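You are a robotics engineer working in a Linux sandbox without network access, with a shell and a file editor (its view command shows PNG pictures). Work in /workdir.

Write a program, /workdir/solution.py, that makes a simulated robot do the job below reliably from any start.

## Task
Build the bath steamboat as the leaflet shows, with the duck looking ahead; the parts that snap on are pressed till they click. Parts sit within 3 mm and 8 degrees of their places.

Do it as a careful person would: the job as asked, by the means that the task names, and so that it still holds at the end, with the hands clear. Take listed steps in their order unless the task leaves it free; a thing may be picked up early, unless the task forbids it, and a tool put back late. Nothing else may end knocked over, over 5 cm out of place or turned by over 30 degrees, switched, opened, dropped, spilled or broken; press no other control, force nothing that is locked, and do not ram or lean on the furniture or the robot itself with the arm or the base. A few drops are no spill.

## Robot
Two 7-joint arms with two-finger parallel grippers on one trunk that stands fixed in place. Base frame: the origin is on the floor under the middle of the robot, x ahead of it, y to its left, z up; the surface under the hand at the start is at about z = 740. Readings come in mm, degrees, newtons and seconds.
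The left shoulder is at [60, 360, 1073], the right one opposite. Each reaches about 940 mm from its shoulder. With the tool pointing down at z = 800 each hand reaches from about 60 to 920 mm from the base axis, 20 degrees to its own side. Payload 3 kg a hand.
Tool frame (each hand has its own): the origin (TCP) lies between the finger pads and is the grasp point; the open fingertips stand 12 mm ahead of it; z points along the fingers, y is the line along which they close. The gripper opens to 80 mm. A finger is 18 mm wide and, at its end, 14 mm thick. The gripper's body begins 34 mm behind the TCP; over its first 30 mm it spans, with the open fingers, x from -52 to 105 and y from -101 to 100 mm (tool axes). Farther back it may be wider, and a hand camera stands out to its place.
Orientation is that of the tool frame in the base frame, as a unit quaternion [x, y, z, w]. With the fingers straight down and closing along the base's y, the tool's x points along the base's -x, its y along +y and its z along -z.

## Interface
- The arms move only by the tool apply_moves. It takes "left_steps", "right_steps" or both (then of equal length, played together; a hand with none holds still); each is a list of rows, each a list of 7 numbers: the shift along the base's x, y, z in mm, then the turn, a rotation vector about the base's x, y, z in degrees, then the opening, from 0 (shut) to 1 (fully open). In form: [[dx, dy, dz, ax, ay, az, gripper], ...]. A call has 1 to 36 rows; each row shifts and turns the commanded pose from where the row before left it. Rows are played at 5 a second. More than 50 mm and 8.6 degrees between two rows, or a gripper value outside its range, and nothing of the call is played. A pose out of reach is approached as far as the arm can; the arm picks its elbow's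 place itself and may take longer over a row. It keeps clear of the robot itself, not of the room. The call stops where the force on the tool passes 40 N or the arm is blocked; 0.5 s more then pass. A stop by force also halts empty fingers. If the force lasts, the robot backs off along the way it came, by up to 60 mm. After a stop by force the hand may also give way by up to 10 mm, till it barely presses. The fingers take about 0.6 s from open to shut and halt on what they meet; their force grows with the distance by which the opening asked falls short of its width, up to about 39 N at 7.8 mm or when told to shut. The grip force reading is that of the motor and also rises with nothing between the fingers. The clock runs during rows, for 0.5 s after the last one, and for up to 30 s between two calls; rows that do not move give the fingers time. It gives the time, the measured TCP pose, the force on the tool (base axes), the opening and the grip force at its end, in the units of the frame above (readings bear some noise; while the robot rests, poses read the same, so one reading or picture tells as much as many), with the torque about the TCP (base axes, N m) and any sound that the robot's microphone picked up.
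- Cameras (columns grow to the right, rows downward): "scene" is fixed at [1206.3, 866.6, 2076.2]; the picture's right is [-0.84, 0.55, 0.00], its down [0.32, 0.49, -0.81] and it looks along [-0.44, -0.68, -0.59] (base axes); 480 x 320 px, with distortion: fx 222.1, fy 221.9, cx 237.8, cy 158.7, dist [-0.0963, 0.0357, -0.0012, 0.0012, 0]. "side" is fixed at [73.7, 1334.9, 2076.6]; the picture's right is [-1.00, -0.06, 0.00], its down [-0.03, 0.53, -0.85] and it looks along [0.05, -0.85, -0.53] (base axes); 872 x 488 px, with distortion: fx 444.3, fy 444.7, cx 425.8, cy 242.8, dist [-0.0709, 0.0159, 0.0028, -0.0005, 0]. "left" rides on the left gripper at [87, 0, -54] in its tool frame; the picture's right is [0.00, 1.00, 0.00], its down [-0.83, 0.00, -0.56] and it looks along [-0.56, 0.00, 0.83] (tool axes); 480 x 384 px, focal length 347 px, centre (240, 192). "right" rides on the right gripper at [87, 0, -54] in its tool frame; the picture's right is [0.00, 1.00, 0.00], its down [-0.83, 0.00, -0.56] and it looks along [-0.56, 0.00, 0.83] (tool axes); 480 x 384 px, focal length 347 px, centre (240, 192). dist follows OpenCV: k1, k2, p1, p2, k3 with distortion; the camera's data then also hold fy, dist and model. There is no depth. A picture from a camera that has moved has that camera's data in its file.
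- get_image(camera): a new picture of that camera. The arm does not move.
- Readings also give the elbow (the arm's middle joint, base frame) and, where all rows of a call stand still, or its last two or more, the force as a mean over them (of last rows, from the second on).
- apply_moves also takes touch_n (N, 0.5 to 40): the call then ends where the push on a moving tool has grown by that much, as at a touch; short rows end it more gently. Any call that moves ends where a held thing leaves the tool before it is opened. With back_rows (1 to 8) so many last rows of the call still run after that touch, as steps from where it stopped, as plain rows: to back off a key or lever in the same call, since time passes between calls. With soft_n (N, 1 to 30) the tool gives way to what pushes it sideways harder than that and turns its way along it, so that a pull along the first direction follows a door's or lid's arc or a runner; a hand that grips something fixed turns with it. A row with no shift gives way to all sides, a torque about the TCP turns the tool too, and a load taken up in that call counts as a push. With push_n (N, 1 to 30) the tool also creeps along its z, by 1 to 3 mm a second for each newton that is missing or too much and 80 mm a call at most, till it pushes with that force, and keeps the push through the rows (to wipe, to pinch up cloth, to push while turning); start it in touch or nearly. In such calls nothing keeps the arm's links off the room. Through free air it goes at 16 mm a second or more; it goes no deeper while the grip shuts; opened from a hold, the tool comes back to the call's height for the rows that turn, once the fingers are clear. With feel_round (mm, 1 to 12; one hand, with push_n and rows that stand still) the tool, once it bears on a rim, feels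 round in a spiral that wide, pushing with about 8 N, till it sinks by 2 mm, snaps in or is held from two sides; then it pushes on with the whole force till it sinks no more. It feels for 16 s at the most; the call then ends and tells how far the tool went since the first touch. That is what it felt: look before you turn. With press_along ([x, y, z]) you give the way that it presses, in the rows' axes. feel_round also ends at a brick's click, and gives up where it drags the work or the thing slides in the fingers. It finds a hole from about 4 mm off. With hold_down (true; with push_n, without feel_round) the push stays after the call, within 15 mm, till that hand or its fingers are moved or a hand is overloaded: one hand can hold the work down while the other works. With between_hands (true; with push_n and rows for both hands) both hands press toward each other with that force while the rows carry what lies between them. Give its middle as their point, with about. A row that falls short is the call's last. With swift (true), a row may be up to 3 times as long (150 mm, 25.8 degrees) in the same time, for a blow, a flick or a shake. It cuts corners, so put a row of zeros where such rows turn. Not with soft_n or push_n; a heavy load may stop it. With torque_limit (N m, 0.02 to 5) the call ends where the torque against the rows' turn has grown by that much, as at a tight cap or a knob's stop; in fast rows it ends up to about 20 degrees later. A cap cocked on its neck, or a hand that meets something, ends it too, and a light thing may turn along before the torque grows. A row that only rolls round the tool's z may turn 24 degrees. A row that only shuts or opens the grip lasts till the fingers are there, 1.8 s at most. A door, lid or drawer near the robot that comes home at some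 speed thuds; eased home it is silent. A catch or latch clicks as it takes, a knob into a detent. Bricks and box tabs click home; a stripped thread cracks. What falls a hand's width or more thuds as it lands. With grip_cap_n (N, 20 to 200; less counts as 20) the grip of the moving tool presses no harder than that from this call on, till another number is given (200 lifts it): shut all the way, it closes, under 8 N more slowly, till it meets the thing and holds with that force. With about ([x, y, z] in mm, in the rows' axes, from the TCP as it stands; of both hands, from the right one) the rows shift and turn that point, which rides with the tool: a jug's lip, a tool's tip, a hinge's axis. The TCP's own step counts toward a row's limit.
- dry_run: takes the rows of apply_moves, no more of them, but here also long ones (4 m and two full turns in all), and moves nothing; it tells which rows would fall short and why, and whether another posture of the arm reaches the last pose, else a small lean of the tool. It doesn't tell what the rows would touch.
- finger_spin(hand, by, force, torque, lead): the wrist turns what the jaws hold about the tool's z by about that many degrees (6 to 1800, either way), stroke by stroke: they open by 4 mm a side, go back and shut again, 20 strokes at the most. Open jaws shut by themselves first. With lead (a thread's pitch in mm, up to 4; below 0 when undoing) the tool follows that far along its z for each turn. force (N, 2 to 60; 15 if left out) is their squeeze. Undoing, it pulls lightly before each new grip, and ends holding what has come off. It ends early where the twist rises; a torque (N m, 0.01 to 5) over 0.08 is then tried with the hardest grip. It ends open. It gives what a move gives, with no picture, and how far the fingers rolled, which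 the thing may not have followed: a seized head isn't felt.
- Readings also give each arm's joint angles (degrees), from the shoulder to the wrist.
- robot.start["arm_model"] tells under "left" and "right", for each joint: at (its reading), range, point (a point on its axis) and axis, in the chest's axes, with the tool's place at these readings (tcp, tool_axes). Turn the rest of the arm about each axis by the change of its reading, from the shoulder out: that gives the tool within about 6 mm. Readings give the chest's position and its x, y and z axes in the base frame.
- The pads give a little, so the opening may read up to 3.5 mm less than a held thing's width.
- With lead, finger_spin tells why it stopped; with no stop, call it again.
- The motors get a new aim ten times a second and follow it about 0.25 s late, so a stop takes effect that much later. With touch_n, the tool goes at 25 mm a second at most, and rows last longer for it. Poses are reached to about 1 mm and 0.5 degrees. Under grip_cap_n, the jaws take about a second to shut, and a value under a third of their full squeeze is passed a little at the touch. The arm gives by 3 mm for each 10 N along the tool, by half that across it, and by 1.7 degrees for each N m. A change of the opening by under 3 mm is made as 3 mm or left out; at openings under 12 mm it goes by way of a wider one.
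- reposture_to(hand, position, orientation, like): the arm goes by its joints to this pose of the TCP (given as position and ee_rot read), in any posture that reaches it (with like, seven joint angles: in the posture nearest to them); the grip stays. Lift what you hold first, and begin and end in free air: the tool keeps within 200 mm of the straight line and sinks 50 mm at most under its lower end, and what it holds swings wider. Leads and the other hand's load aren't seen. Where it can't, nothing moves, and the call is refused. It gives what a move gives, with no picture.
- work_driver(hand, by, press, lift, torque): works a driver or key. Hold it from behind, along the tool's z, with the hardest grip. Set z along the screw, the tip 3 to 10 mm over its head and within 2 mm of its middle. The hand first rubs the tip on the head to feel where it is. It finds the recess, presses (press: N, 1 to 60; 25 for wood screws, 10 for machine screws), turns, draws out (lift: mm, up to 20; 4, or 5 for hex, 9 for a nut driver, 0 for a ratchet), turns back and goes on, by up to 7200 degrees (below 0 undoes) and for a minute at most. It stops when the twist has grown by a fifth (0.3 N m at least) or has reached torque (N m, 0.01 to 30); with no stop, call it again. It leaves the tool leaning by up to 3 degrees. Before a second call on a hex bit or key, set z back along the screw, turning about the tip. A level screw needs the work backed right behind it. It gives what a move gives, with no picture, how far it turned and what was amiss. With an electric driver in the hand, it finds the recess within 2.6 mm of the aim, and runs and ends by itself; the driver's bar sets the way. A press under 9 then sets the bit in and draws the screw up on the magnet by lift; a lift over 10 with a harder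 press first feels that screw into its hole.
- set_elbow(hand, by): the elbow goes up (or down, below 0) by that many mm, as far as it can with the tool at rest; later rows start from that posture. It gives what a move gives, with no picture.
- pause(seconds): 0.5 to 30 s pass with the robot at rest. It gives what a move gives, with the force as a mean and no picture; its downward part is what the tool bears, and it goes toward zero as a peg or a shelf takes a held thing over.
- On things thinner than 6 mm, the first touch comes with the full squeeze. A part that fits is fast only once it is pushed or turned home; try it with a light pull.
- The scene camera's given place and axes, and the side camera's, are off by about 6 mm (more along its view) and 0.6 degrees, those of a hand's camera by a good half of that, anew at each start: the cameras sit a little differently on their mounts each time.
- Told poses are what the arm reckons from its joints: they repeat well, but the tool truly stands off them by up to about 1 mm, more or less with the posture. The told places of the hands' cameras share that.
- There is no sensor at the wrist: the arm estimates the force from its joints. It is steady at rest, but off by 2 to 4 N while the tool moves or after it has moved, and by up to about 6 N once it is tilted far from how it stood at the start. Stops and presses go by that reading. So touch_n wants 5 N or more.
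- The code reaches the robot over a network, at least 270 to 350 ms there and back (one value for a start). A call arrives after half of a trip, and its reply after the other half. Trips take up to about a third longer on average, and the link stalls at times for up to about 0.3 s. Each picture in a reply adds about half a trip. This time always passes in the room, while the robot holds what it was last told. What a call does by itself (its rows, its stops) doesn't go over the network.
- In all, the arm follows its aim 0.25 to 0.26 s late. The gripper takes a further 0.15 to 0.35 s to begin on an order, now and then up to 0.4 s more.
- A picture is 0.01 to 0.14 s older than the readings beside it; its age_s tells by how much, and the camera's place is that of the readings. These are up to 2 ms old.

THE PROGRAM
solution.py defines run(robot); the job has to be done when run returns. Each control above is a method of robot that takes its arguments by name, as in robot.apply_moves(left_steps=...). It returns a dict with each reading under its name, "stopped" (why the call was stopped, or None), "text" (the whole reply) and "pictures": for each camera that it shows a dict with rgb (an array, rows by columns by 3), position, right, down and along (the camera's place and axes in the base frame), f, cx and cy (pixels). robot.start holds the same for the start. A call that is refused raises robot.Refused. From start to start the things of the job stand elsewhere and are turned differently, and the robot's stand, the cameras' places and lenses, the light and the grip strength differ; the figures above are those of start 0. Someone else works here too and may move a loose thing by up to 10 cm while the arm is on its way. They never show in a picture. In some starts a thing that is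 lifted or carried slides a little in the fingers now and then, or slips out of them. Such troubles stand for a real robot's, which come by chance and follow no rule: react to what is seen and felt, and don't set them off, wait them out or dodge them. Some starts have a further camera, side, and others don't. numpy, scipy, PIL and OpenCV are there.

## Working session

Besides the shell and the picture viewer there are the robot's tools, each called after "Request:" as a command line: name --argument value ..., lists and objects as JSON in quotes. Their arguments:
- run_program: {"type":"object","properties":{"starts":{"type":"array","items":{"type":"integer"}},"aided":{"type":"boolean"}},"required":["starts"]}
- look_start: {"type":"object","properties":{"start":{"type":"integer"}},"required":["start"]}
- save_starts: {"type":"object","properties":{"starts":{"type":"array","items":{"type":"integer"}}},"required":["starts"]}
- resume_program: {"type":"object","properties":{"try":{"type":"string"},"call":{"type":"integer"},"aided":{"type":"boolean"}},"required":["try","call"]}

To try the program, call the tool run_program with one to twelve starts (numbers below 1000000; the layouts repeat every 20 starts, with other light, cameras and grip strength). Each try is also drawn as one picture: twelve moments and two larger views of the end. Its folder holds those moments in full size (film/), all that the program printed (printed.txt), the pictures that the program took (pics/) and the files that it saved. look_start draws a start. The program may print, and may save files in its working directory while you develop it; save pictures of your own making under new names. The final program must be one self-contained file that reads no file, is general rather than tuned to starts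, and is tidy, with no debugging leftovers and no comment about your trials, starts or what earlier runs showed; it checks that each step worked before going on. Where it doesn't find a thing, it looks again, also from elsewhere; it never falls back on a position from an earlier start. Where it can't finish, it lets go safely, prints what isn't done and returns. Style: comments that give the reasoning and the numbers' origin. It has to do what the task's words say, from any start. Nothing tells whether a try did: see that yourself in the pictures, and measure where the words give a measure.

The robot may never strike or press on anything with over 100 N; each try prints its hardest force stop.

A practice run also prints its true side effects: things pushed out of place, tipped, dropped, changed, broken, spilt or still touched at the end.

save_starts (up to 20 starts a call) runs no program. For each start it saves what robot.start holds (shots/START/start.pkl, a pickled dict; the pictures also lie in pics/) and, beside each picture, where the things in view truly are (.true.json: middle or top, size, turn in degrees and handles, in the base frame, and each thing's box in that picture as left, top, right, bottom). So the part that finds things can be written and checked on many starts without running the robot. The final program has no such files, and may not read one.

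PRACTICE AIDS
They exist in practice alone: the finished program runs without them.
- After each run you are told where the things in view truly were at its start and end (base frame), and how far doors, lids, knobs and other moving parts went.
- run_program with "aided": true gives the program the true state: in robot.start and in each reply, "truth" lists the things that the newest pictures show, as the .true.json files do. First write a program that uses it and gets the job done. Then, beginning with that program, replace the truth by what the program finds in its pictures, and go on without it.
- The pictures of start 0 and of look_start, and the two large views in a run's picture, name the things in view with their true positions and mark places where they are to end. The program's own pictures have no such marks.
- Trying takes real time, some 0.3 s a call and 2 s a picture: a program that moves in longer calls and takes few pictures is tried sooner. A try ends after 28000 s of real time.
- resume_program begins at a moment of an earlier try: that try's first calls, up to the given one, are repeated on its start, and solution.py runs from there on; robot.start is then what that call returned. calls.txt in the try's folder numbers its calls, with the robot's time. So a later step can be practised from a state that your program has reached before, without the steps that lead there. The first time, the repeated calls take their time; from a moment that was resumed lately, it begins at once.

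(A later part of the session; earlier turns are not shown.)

View /workdir/tmp/v.png

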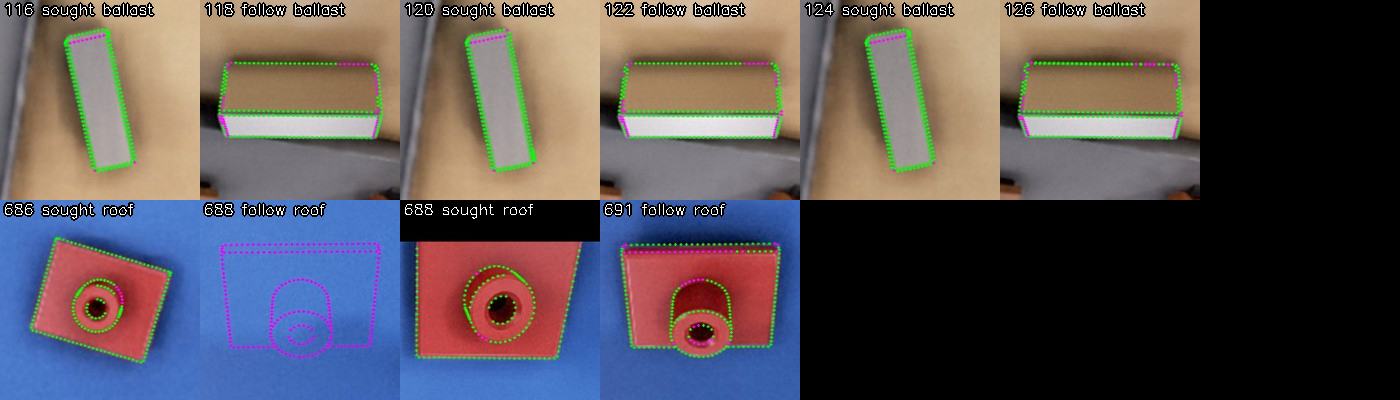

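```bash
cd /workdir && wc -l src/*.py && cat build.sh && cat src/f_scene.py
```

```text
   229 src/a_geom.py
   230 src/b_parts.py
   225 src/c_see.py
   143 src/c_seek.py
   158 src/c_table.py
   210 src/d_arm.py
   512 src/e_plan.py
   298 src/f_scene.py
   408 src/g_job.py
  2413 total
#!/bin/sh
# build.sh dev [extra files] | build.sh final
if [ "$1" = final ]; then cat src/*.py | grep -v '^ *log(' > solution.py
else shift; cat src/*.py "$@" dev/debug.py > solution.py; fi
python -m py_compile solution.py && wc -l solution.py


# ======================================================================================
# Keeping track of where everything is
# ======================================================================================

CLEAR = 28.0                  # air under the hand and its load while it travels
CLOSE = (6, 4, 2.5, 1.5, 1)   # the reaches of a fit to a thing whose place is known to a few mm
# The big and plain parts are looked for first, so that they can't be taken for the small ones.
SEARCH_ORDER = [DECK, CABIN, WHEEL, MOTOR, DUCK, HOUSE, ROOF, RING, *STACKS, WINDER, BALLAST, MAST]
# Rounds of looks over one arm's half of the table: the camera's x, its ys, its height and its lean outward.
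SURVEYS = [(690, (490, 290, 90), 400, 7), (720, (580, 410, 240, 70), 330, 12), (560, (500, 300, 100), 330, 25)]
CAMERA_LEAN = 34              # the camera looks this far off the tool's z
# How a hand may be turned to look at something, best first: yaw from the arm's bearing, and pitch.
FROM_ABOVE = [(0, -25), (90, -30), (-90, -30), (0, -10), (150, -45), (0, 10), (0, 25)]
FROM_ASIDE = [(90, 0), (-70, 0), (45, 10), (-40, 20), (0, 30)]
ACROSS = [(yaw, pitch) for pitch in (10, -5, 25) for yaw in (90, -90, 130, -130)]        # yaw from an earlier view


def aimed(target, yaw, pitch, distance):
    """The tool's pose from which its camera has the target in mid-picture."""
    R = turn(Z, yaw) @ turn(Y, -pitch) @ DOWN
    return shift(*(target - apply(R @ CAMERA, distance * Z))) @ R


def on_table(T):
    """The hull's pose T, set level and onto the table."""
    return shift(*T[:2, 3], TABLE) @ turn(Z, heading(T[:3, 0]))


class Scene:
    """The arms, the table and the places of the parts, with the looks that keep these up to date."""

    def __init__(self, robot):
        self.link = Link(robot)
        self.arms = [Arm(self.link, side) for side in ('left', 'right')]
        self.table = None
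        self.places = {}            # of all parts but those that are held or lost
        self.sights = {}            # for each loose part, views that show it as it lies now
        self.lost = {}              # for each lost part, where it was last
        self.built = []
        self.boat_heights = None    # a map of the boat, made when it is needed

    def things(self, *without):
        return [(part, T) for part, T in self.places.items() if part not in without]

    def screens(self, *without):
        """All that may hide a part, but for the fingers of the hand that looks."""
        held = [(arm.part, arm.tool @ inv(arm.grip.pose)) for arm in self.arms if arm.part not in (None, *without)]
        return self.table.trays + self.things(*without) + held

    def room(self, *without):
        return Room(self.table, self.things(*without))

    def other(self, arm):
        return self.arms[self.arms[0] is arm]

    def floor(self, points):
        """The height of what a loose part would lie on at these points: table, tray or boat."""
        if self.boat_heights is None:
            self.boat_heights = np.zeros(FINE.size)
            raise_heights(self.boat_heights, Boat(*self.built), self.places[HULL])
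        return np.maximum(self.table.floor(points), self.boat_heights[FINE.index(points)])

    def may_lie_at(self, point):
        """Whatever looks like a part but is off the table or out of reach is something else."""
        reach = min(np.linalg.norm((point - arm.chain.shoulder)[:2]) for arm in self.arms)
        return self.table.holds(point) and reach < 950

    def set_boat(self, T):
        self.places.update({part: T @ part.seat for part in (HULL, *self.built)})
        self.boat_heights = None

    def set_loose(self, part, T, views):
        corners = apply(T, part.corners)
        self.places[part] = shift(z=max(0, (self.table.floor(corners) - corners[:, 2]).max())) @ T
        self.sights[part] = [view for view in views if off_centre(view, apply(T, part.middle)) < 0.85][:4]

    # ---- Getting about ----

    def park(self, arm):
        """Beside the robot, where the other arm never comes."""
        goal = shift(420, 540 * np.sign(arm.chain.shoulder[1]), TABLE + 280) @ DOWN
        if gap(arm.tool, goal)[0] > 20:
            self.travel(arm, goal)

    def fly(self, arm, goal):
        if not self.other(arm).part:
            self.park(self.other(arm))
        self.travel(arm, goal)

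    def travel(self, arm, goal):
        """Takes the hand to a pose in free air: straight up, across above everything, and straight down."""
        arm.raise_elbow()
        joints = arm.chain.solve(goal[None])[0][0]
        way = arm.way_to(goal, joints)
        if self.table:
            load = apply(inv(arm.grip.pose), arm.part.skin(10)) if arm.part else np.zeros((0, 3))
            needed = way[:, 2, 3] + CLEAR - self.room().clearance(way, load)
            # No dips on the way, and some lead, since the arm cuts corners.
            needed = cv2.dilate(needed[:, None], np.ones((5, 1)))[:, 0]
            arch = np.minimum(np.maximum.accumulate(needed), np.maximum.accumulate(needed[::-1])[::-1])
            way[:, 2, 3] = np.maximum(way[:, 2, 3], arch)
        step = 25 if arm.part else 40
        rows = [*line(arm.tool, way[0], step), way[0], *paced(way, step), way[-1], *line(way[-1], goal, step)]
        arm.must(arm.play(rows, rest=1))
        if max(gap(arm.tool, goal)) > 5:             # the arm's own choice of elbow has led it into a limit
            arm.go(shift(z=60) @ arm.tool)
            arm.reposture(shift(z=60) @ way[-1], joints)
        arm.settle(goal, within=2)

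    def look_at(self, arms, target, distance, aims, facing=None):
        """A list with a view of the target by the first of the aims (yaw, pitch) that is in easy reach, if any is."""
        room, choices = self.room(), []
        for arm in arms:
            bearing = heading(target - arm.chain.shoulder) if facing is None else facing
            inward = np.sign(arm.chain.shoulder[1])
            tools = np.array([aimed(target, bearing + inward * yaw, pitch, distance) for yaw, pitch in aims])
            tools[:, 2, 3] += np.maximum(CLEAR - room.clearance(tools), 0)
            costs = room.arm_costs(arm, tools) + 0.5 * np.arange(len(aims))
            choices.append((costs.min(), arm, tools[costs.argmin()]))
        cost, arm, tool = min(choices, key=lambda choice: choice[0])
        if np.isinf(cost):
            return []
        arm.opening = arm.opening if arm.part else WIDEST
        self.fly(arm, tool)
        return [arm.look()]

    # ---- Looking for things ----

    def survey(self, x, ys, height, lean):
        views = []
        for arm, side in zip(self.arms, BOTH):
            arm.opening = arm.opening if arm.part else WIDEST
            for y in ys:
                R = turn(Y, -lean) @ turn(Z, 90 * side) @ turn(Y, CAMERA_LEAN) @ DOWN
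                tool = shift(x, y * side, TABLE + height) @ R @ shift(*-CAMERA[:3, 3])
                if arm.chain.solve(tool[None])[1][0] < 1:
                    self.fly(arm, tool)
                    views.append(arm.look())
            if arm.wood is None:
                arm.wood = wood_colour([view for view in views if view.arm is arm])
        return views

    def set_camera(self, arm, hull, surveyed):
        """Finds how the arm's camera truly sits on its mount, which is told to about 4 mm. Gives the hull's pose.

        Views from three sides tell an error of the mount from an error of the hull's place."""
        views = [view for yaw in (-80, 0, 90) for view in self.look_at(
            [arm], apply(hull, HULL.middle), 260, [(yaw, 0), (yaw, 15), (yaw, -15), (yaw / 2, 15), (yaw / 2, 30)])]
        views += [view for view in surveyed if view.arm is arm and off_centre(view, hull[:3, 3]) < 1]
        for guess in [(0, 0), (0, -5), (0, 5), (-5, 0), (5, 0)]:
            arm.mount, arm.level = shift(*guess), np.eye(4)
            T, edges = fit(HULL, hull, views, near(hull, [20, 20, 3, 0.5, 0.5, 10]), (8, 8, 5, 3, 2, 1.5, 1.5), arm=arm)
            log('camera', arm.side, guess, difference(arm.mount, np.eye(4)), T[2, 3] - TABLE, edges * 100)
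            if edges.min() > 0.5 and abs(T[2, 3] - TABLE) < 5:
                arm.level = shift(z=TABLE - T[2, 3])
                return arm.level @ T
        arm.mount = np.eye(4)
        raise Trouble('the views of the hull do not agree')

    def open_eyes(self):
        """Finds the hull, sets both cameras true on it, and finds all the rest."""
        views = []
        for survey in SURVEYS:
            views += self.survey(*survey)
            hull = search(HULL, views, [], lambda points: np.full(len(points), TABLE), lambda point: True)
            if hull is not None:
                break
        else:
            raise Trouble('the hull is not to be seen')
        hull = on_table(hull)
        self.table, self.places = Table(views, hull), {}
        self.set_boat(hull)
        for arm in self.arms[::-1]:
            hull = self.set_camera(arm, hull, views)
        self.table = Table(views, hull)
        self.set_boat(hull)
        for part in SEARCH_ORDER:
            self.seek(part, views, fallen=False)
        for part in SEARCH_ORDER:
            if part not in self.places:
                self.find(part, views)

    def seek(self, part, views, fallen=True):
        if part is HULL:
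            T = search(Boat(*self.built), views, self.screens(HULL, *self.built), self.table.floor, self.may_lie_at)
            if T is not None:
                self.set_boat(T)
        else:
            T = search(part, views, self.screens(part), self.floor, self.may_lie_at, fallen)
            if T is not None:
                self.set_loose(part, T, views)
        return T is not None

    def outlooks(self, spot):
        """Ever wider sets of new views: first round the spot where a thing was last, then of the whole table."""
        if spot is not None:
            for aims, distance in ((FROM_ABOVE, 280), (FROM_ASIDE, 330)):
                for view in self.look_at(self.arms, spot * (X + Y) + TABLE * Z, distance, aims):
                    self.table.recover_tray(view, self.things(), spot)
                    yield [view]
        for survey in SURVEYS:
            yield self.survey(*survey)

    def lose(self, part, spot=None):
        self.lost[part] = apply(self.places[part], part.middle) if spot is None else spot
        if part is not HULL:
            self.places.pop(part, None)

    def find(self, part, views=()):
        """Looks for a part that is not where it was thought to be."""
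        if part in self.places:
            self.lose(part)
        for views in itertools.chain([views], self.outlooks(self.lost.get(part))):
            if views and self.seek(part, views):
                log('found', part, self.places[part][:3, 3], self.places[part][2, :3], len(views))
                return
        raise Trouble(f'the {part.name} is not to be seen')

    # ---- Following things whose place is about known ----

    def follow(self, part, view):
        """Brings a loose part's place up to date with a new view. Gives whether it is still there."""
        self.table.follow_trays(view, self.things())
        T0, views, others = self.places[part], [view, *self.sights[part]], self.screens(part)
        stuck = gap(T0, self.places[HULL] @ part.seat)[0] < 12          # part way into its seat, it rests on nothing
        prior = near(T0, [1, 1, 1, 3, 3, 5]) if stuck else resting(T0, part, self.floor)
        T, edges = fit(part, T0, views, prior, CLOSE, others)
        if edges[0] < 0.55 and not stuck:            # it may have been nudged since the older views were taken
            spot = apply(T0, part.middle)
            T0 = search(part, [view], others, self.floor, lambda point: np.linalg.norm(point - spot) < 30)
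            nudged = T0 is not None and fit(part, T0, [view], resting(T0, part, self.floor), CLOSE[3:], others)
            if nudged and nudged[1][0] > edges[0] + 0.1:
                (T, edges), views = nudged, [view]
        matched = Evidence(view, part, others).weigh(T)[1]
        log('follow', part, T, self.places[part], edges, matched, view=view, others=others)
        if edges[0] + matched / 3 > 0.62:            # glare may take the colour, or shade the edges
            self.set_loose(part, T, views)
            return True
        return False

    def inspect(self, part):
        """A close look at a loose part from above."""
        for view in self.look_at(self.arms, apply(self.places[part], part.middle), 190, FROM_ABOVE):
            self.track(part, view)

    def track(self, part, view):
        """Follows a loose part or the boat, and looks for it if it is gone. Gives whether it was still there."""
        there = self.follow_boat(view) if part is HULL else self.follow(part, view)
        if not there:
            self.find(part, [view])
        return there

    def follow_boat(self, view):
        """The same for the boat."""
        boat, others, upright = Boat(*self.built), self.screens(HULL, *self.built), on_table(self.places[HULL])
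        for reaches in (CLOSE[1:], (14, 10, 8, *CLOSE)):
            T, edges = fit(boat, upright, [view], near(upright, [10, 10, 0.7, 0.3, 0.3, 6]), reaches, others)
            log('boat', boat, T, upright, edges, 0, view=view, others=others)
            if edges[0] > 0.45:
                self.set_boat(T)
                return True
        return False

    def in_hand(self, arm, view, guesses, doubt, frame, reaches=CLOSE[1:]):
        """Fits the held part from each of these poses. Gives the best score and the grip's pose that goes with it."""
        other = self.other(arm)
        others = [(fingers(round(float(other.read('grip_width')))), other.tool)]
        T, edges = max((fit(arm.part, T0, [view], near(T0, doubt, frame), reaches, others) for T0 in guesses),
                       key=lambda found: found[1][0])
        log('held', arm.part, T, view.tool @ inv(arm.grip.pose), edges, 0, view=view, others=others)
        return edges[0], inv(T) @ view.tool

    def follow_held(self, arm, view):
        """Sees if the part has slid in the fingers.

        One view from so near tells depth and pitch badly, so the pose that was measured when the
        part was taken is kept unless another one suits the picture far better."""
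        stays, _ = self.in_hand(arm, view, [view.tool @ inv(arm.grip.pose)], [0.3] * 6, view.tool, reaches=(1.5, 1))
        if stays < 0.55:
            down = unit(-view.tool[2, :3] * (X + Z))
            guesses = [view.tool @ shift(*slid * down) @ turn(Y, angle) @ inv(arm.grip.pose)
                       for slid in range(0, 21, 4) for angle in (0, -10, 10)]
            score, grip = self.in_hand(arm, view, guesses, [1.5, 0.5, 1.5, 1, 3, 1], view.tool)
            if score > stays + 0.15:
                log('SLID', difference(inv(grip), inv(arm.grip.pose)))
                arm.grip.pose = grip

    def follow_flag(self, arm, view):
        """The mast can roll between the pads. Its flag shows no clear edges there, so its green is matched."""
        T, green = view.tool @ inv(arm.grip.pose), 1 + PALETTE.index('green')
        odds = Evidence(view, MAST, [], fallen=False).maps[green]
        score, roll = max((odds[view.paint([(MAST, T @ turn(Z, roll))]) == green].sum(), roll)
                          for roll in range(-16, 17))
        log('flag', score, roll)
        if score > 30:                               # else the fingers hide it
            arm.grip.pose = turn(Z, -roll) @ arm.grip.pose
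```

```bash
cd /workdir && cat src/b_parts.py
```

```text
# ======================================================================================
# The kit. All sizes are those of the parts in the hand cameras' close-ups. Each part has x toward the
# bow, z up as it sits on the boat, and its origin in the middle of its underside (the wheel: of its axle).
# ======================================================================================

TABLE = 740.0                 # the table top's height, as the task gives it
TRAY_FLOOR = 4.0              # above the table
BOTH = (1, -1)


def dot(radius, T):
    """A hole or a window: a dark spot on a face."""
    return 'black', apply(T, rod(radius, -0.3, 0.05, sides=16))


def bow(stern, shoulder):
    """The outline that hull and deck share."""
    half = [(stern, -40), (shoulder, -40), (shoulder + 39.8, -26)]
    return half + [(shoulder + 64.6, 0)] + [(x, -y) for x, y in half[::-1]]


def hull_solids():
    outline = bow(-76, 54.4)
    solids = [('red', np.vstack([prism(inset(outline, 4), [0]), prism(outline, [6])])),
              *walls('red', outline, 3.1, (6, 34)),
              ('red', box((-14.9, -11.8), (-37, 37), (6, 34))),           # bulkhead
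              ('red', prism(oblong(-44, 22.7, 19.6), (6, 12.8))),         # the motor's pocket
              ('red', prism(oblong(29, 28, 13), (6, 10.2)))]              # the ballast's pocket
    for side in BOTH:
        fork = (30 * side, 37 * side)
        solids += [('red', plate([(-119, 18), (-76, 14), (-76, 27), (-119, 27)], fork)),
                   ('red', plate([(-119, 27), (-109.6, 27), (-109.6, 35), (-113, 40), (-119, 40)], fork)),
                   ('red', plate([(-76, 27), (-102.4, 27), (-102.4, 35), (-99, 40), (-91.5, 40), (-76, 34)], fork)),
                   ('white', box((-71.2, 52.5), (39.7 * side, 40.3 * side), (21.3, 27.7)))]
    return solids


def deck_solids():
    outline = bow(-67, 2.3)
    return [('brown', prism(outline, (5.9, 10))), ('brown', prism(inset(outline, 3.3), (0, 5.9))),
            ('brown', prism(oblong(-28, 31.5, 19.6), (10, 20.9))),
            ('brown', rod(6.9, 10, 20, at=(35, 0))), ('brown', lathe((4, 20), (4, 30), (3, 31), at=(35, 0)))]


def cabin_solids():
    solids = [*walls('white', oblong(0, 35, 23), 3, (0, 26.8)), ('blue', prism(oblong(0, 35, 23), (26.8, 30))),
              ('blue', prism(oblong(18, 10.6, 13.6), (30, 37)))]
    for side in BOTH:
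        solids += [('blue', lathe((4.9, 30), (4.9, 40), (3.9, 41), at=(-21, 12 * side)))]
        solids += [dot(4.8, shift(x, 23 * side, 15) @ turn(X, -90 * side)) for x in (-20, 0, 20)]
    return solids


def motor_solids():
    return [('green', block(19, 16, 24, 0.7)), ('steel', rod(5.8, 24, 36)),
            ('steel', lathe((2.9, 36), (2.9, 45), (2, 46)))]


def wheel_solids():
    solids = [('steel', rod(3, -41, 41, sides=12)), ('orange', rod(23, -20, 20))]       # axle, paddles
    for side in BOTH:
        solids += [('orange', rod(26, 20 * side, 23 * side, sides=32)),
                   ('orange', lathe((7, 23 * side), (7, 26.5 * side), (5, 29 * side)))]
    return solids


def ring_solids():
    around = np.arange(12) * np.pi / 6
    section = np.c_[13.1 + 5.4 * np.cos(around), np.zeros(12), 5 + 5.15 * np.sin(around)]
    return [('white' if k // 2 % 2 else 'orange', np.vstack([apply(turn(Z, 22.5 * j), section) for j in (k, k + 1)]))
            for k in range(16)]


def duck_solids():
    return [('yellow', rod(12, 0, 12)), ('yellow', egg((-1, 0, 15.4), (18, 13.6, 10.1), 8)),
            ('yellow', egg((7, 0, 29.8), 9.4, 7)), ('blue', rod(6.8, 36.2, 40.6, at=(6.2, 0), sides=14)),
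            ('orange', egg((18, 0, 27.8), (5.7, 5.5, 2.1), 5)), dot(4.3, turn(X, 180))]


def winder_solids():
    wing = np.array([(0, 10.9), (7, 11.5), (16.3, 15.8), (17.1, 22.8), (14.7, 26.5), (11, 26.7), (0, 22.7)])
    return [('yellow', rod(6.9, 0, 10.9)), *[('yellow', plate(wing * [side, 1], (-2.5, 2.5))) for side in BOTH],
            dot(3.2, turn(X, 180))]


def house_solids():
    solids = [('black', prism(oblong(0, 10.5, 13.5), (10, 17.7))),         # the shade inside
              *walls('yellow', oblong(0, 14, 17), 3, (0, 27.7))]
    for side in BOTH:
        solids += [('black', box((-8.8, 8.8), (16.7 * side, 17.2 * side), (13.6, 23.4))),
                   ('black', box((13.7 * side, 14.2 * side), (-12, 12), (13.6, 23.4)))]
    return solids


def roof_solids():
    return [('red', prism(oblong(0, 16.9, 20.9), (6.2, 10))), ('red', prism(oblong(0, 10.6, 13.6), (0, 6.2))),
            ('red', rod(7.9, 10, 23.7)), dot(3.3, shift(z=23.7))]


def stack_solids():
    return [('red', rod(8.6, 0, 34)), ('black', rod(9, 34, 43.8)), dot(5.3, turn(X, 180))]


def mast_solids():
    return [('white', rod(3, 0, 16, sides=14)), ('white', rod(6.4, 16, 29.3)), ('white', rod(3, 29.3, 69.5, sides=14)),
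            ('green', plate([(-2, 49.5), (-2, 68), (-26, 59.2)], (-1, 1)))]


def rim_solids(colour):
    outline = [(x * 134.7 - x * 9 * (1 - np.cos(a)), y * 129.7 - y * 9 * (1 - np.sin(a)))
               for x, y in ((1, 1), (-1, 1), (-1, -1), (1, -1)) for a in np.radians([0, 45, 90])[::x * y]]
    return walls(colour, outline, 2.6, (3, 11.6))


def ballast_solids():
    return [('steel', block(25, 10, 16, 1))]


class Part(Shape):
    """A part of the kit.

    seat: its place in the hull's frame. twins: the turns that leave it as it was. rests: the ways it can
    lie (on the faces of its convex hull that have its weight over them), first the `usual` ones and then
    those in which only a fall leaves it. ups: the side that is up, for each rest and twin."""

    def __init__(self, name, solids, seat, folds=1, flips=False, usual=(np.eye(4),), fallen=(), vague=()):
        super().__init__(solids, vague=vague)
        self.name, self.seat, self.round, self.usual = name, seat, folds > 4, len(usual)
        about_middle = [shift(*self.middle * Z) @ turn(X, a) @ shift(*-self.middle * Z) for a in (0, 180)[:1 + flips]]
        self.twins = [turn(Z, 360 * k / folds) @ flip for flip in about_middle for k in range(folds)]
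        self.rests = [*usual, *fallen]
        self.ups = np.array([[(rest @ twin)[2, :3] for twin in self.twins] for rest in self.rests])

    def twin_near(self, T, other):
        """Of the poses that look like T, the one that is turned most like the other."""
        return max((T @ twin for twin in self.twins), key=lambda A: (A[:3, :3] * other[:3, :3]).sum())


ROUND = 24                    # a round part is tried every 15 degrees

UPRIGHT, UPSIDE_DOWN = np.eye(4), turn(X, 180)
ON_SIDE = [turn(X, 90), turn(Y, 90), turn(X, -90), turn(Y, -90)]

HULL = Part('hull', hull_solids(), np.eye(4))
MOTOR = Part('motor', motor_solids(), shift(-44, 0, 6), folds=2, fallen=[*ON_SIDE[:2], turn(Y, 127)])
BALLAST = Part('ballast', ballast_solids(), shift(29, 0, 6), folds=2, flips=True, fallen=ON_SIDE[:2])
WHEEL = Part('wheel', wheel_solids(), shift(-106, 0, 30) @ turn(X, 90), folds=ROUND, flips=True,
             usual=[turn(X, 90)], fallen=[turn(X, 38)], vague=[1])
DECK = Part('deck', deck_solids(), shift(52, 0, 29), fallen=[turn(Y, 186)])
RING = Part('ring', ring_solids(), shift(87, 0, 39), folds=4)
DUCK = Part('duck', duck_solids(), shift(87, 0, 50), usual=[UPRIGHT, turn(X, 100), turn(X, -100)],
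            fallen=[UPSIDE_DOWN, *[turn(X, 90 * side) @ turn(Z, -27 * side) for side in BOTH]])
WINDER = Part('winder', winder_solids(), shift(-44, 0, 42), folds=2, usual=[UPRIGHT, turn(X, 104)],
              fallen=[UPSIDE_DOWN, turn(Y, 59)])
CABIN = Part('cabin', cabin_solids(), shift(24, 0, 39), fallen=[*ON_SIDE, turn(Y, 175)])
STACKS = [Part('stack', stack_solids(), shift(3, 12 * side, 69), folds=ROUND, usual=[UPRIGHT, turn(X, 90)],
               fallen=[UPSIDE_DOWN]) for side in BOTH]
HOUSE = Part('wheelhouse', house_solids(), shift(42, 0, 69), folds=2, fallen=[*ON_SIDE[:2], UPSIDE_DOWN], vague=[0])
ROOF = Part('roof', roof_solids(), shift(42, 0, 91), folds=2,
            fallen=[turn(Y, 123), turn(X, 133), *ON_SIDE[:2], UPSIDE_DOWN])
MAST = Part('mast', mast_solids(), shift(42, 0, 102), usual=[UPRIGHT, turn(X, 95), turn(X, -95)], fallen=[turn(Y, 95)])


@functools.lru_cache(2)
class Boat(Part):
    """The hull with these parts on it, to be looked for and fitted as one."""
    samples = 1200

    def __init__(self, *parts):
        self.parts = HULL, *parts
        Part.__init__(self, 'boat', [(colour, apply(part.seat, solid)) for part in self.parts
                                     for colour, solid in zip(part.colours, part.solids)], np.eye(4))

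    def _sample_edges(self, *_):
        def seated(part, key):
            values = part.edge[key]
            return values if values.ndim == 1 else values @ part.seat[:3, :3].T + part.seat[:3, 3] * (key == 'point')
        self.edge = {key: np.concatenate([seated(part, key) for part in self.parts]) for key in HULL.edge}


# The trays' rims, each with the peg or socket that it has for a part to stand on.
TRAYS = dict(grey=Shape([*rim_solids('grey'), ('grey', rod(3, 4, 14, at=(-5, -85)))], spacing=4),
             blue=Shape([*rim_solids('blue'), ('blue', rod(7.5, 4, 18.5, at=(85, -85)))], spacing=4))

# The leaflet's steps. Each part goes onto a host, which it overlaps by `depth` mm once it is home.
Step = collections.namedtuple('Step', 'host depth snaps')
STEPS = {MOTOR: Step(HULL, 7, False), BALLAST: Step(HULL, 4.5, False), WHEEL: Step(HULL, 13, False),
         DECK: Step(HULL, 5.5, True), RING: Step(DECK, 21, False), DUCK: Step(DECK, 10, True),
         WINDER: Step(MOTOR, 10, True), CABIN: Step(DECK, 11, True), **dict.fromkeys(STACKS, Step(CABIN, 11, True)),
         HOUSE: Step(CABIN, 7, True), ROOF: Step(HOUSE, 6, True), MAST: Step(ROOF, 13, False)}

# Where the pads can take each part: a point between them, the line they close along (None: any line across z),
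# the width there, a cost for second choices, how far the point is moved toward the hand, and by how many
# degrees the closing fingers can be trusted to turn the part.
Hold = collections.namedtuple('Hold', 'point across width cost lead twist', defaults=(0, 0, 40))
HOLDS = {HULL: [Hold((-13.4, 0, 28), X, 3.1)],
         MOTOR: [Hold((0, 0, 20), Y, 32), Hold((0, 0, 20), X, 38, 0.5)],
         BALLAST: [Hold((0, 0, 8), Y, 20, lead=4), Hold((0, 0, 8), X, 50, 1, lead=4),
                   Hold((0, 0, 8), Z, 16, 2, lead=4)],
         WHEEL: [Hold((0, 0, 0), Z, 46, lead=21), *[Hold((0, 0, 38 * side), None, 6, 3) for side in BOTH]],
         DECK: [Hold((-12, 0, 18), Y, 39.2), Hold((-12, 0, 0.5), Y, 73.4, 1, twist=0)],
         RING: [Hold((0, 0, 5), None, 36.6)],
         DUCK: [Hold((-1, 0, 15.4), Y, 27.2), Hold((-1, 0, 15.4), X, 36, 0.5), Hold((5, 0, 20.3), Z, 40.6, 1.5),
                *[Hold((-1, 0, 15.4), turn(Z, 35 * side)[:3, 0], 33.4, 2) for side in BOTH]],
         WINDER: [Hold((0, 0, 20), Y, 5), Hold((0, 0, 20), X, 34.2, 1), Hold((0, 0, 4), None, 13.8, 0.5)],
         CABIN: [Hold((0, 0, 25), Y, 46), Hold((0, 0, 25), X, 70, 2)],
         **dict.fromkeys(STACKS, [Hold((0, 0, 10), None, 17.2, 0.2), Hold((0, 0, 33), None, 17.6),
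                                  Hold((0, 0, 21.9), Z, 43.8, 1, lead=5)]),
         HOUSE: [Hold((0, 0, 24), Y, 34), Hold((0, 0, 24), X, 28)],
         ROOF: [Hold((0, 0, 8), X, 33.8), Hold((0, 0, 8), Y, 41.8), Hold((0, 0, 19), None, 15.8, 0.5)],
         MAST: [Hold((0, 0, 21), None, 12.8), Hold((0, 0, 44), Y, 6), Hold((0, 0, 39), None, 6, 1),
                Hold((0, 0, 5), None, 6, 1), Hold((0, 0, 34.8), Z, 69.5, 2, lead=-1, twist=6)]}


# The gripper in the tool frame, as its cameras show it and within the bounds that the task gives.
def finger_solids(opening, fuller=0.0):
    def section(half_x, inner, outer, z, side):
        ys = side * (opening / 2 + np.array([inner - fuller, outer + fuller]))
        return box((-half_x - fuller, half_x + fuller), ys, [z])
    return [('black', np.vstack([section(*a, side), section(*b, side)])) for side in BOTH for a, b in (
        [(8.8, 0, 14.5, 12 + fuller), (8.8, 0, 15, -6)], [(9, 6, 15, -6), (10.5, 16, 26, -24)],
        [(11, 10, 26, -24), (11, 10, 26, -36)])]


PALM = Shape([('white', box((-20, 20), (-101, 101), (-34, -135))), ('black', box((-52, -20), (-18, 18), (-46, -81))),
              ('black', plate([(74, -62), (90, -51), (107, -69), (90, -85), (74, -80)], (-15, 15))),      # camera
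              ('black', plate([(20, -95), (78, -66), (84, -80), (20, -112)], (-7, 7))),                   # its stalk
              ('white', rod(46, -105, -220, sides=16))], spacing=50)
```

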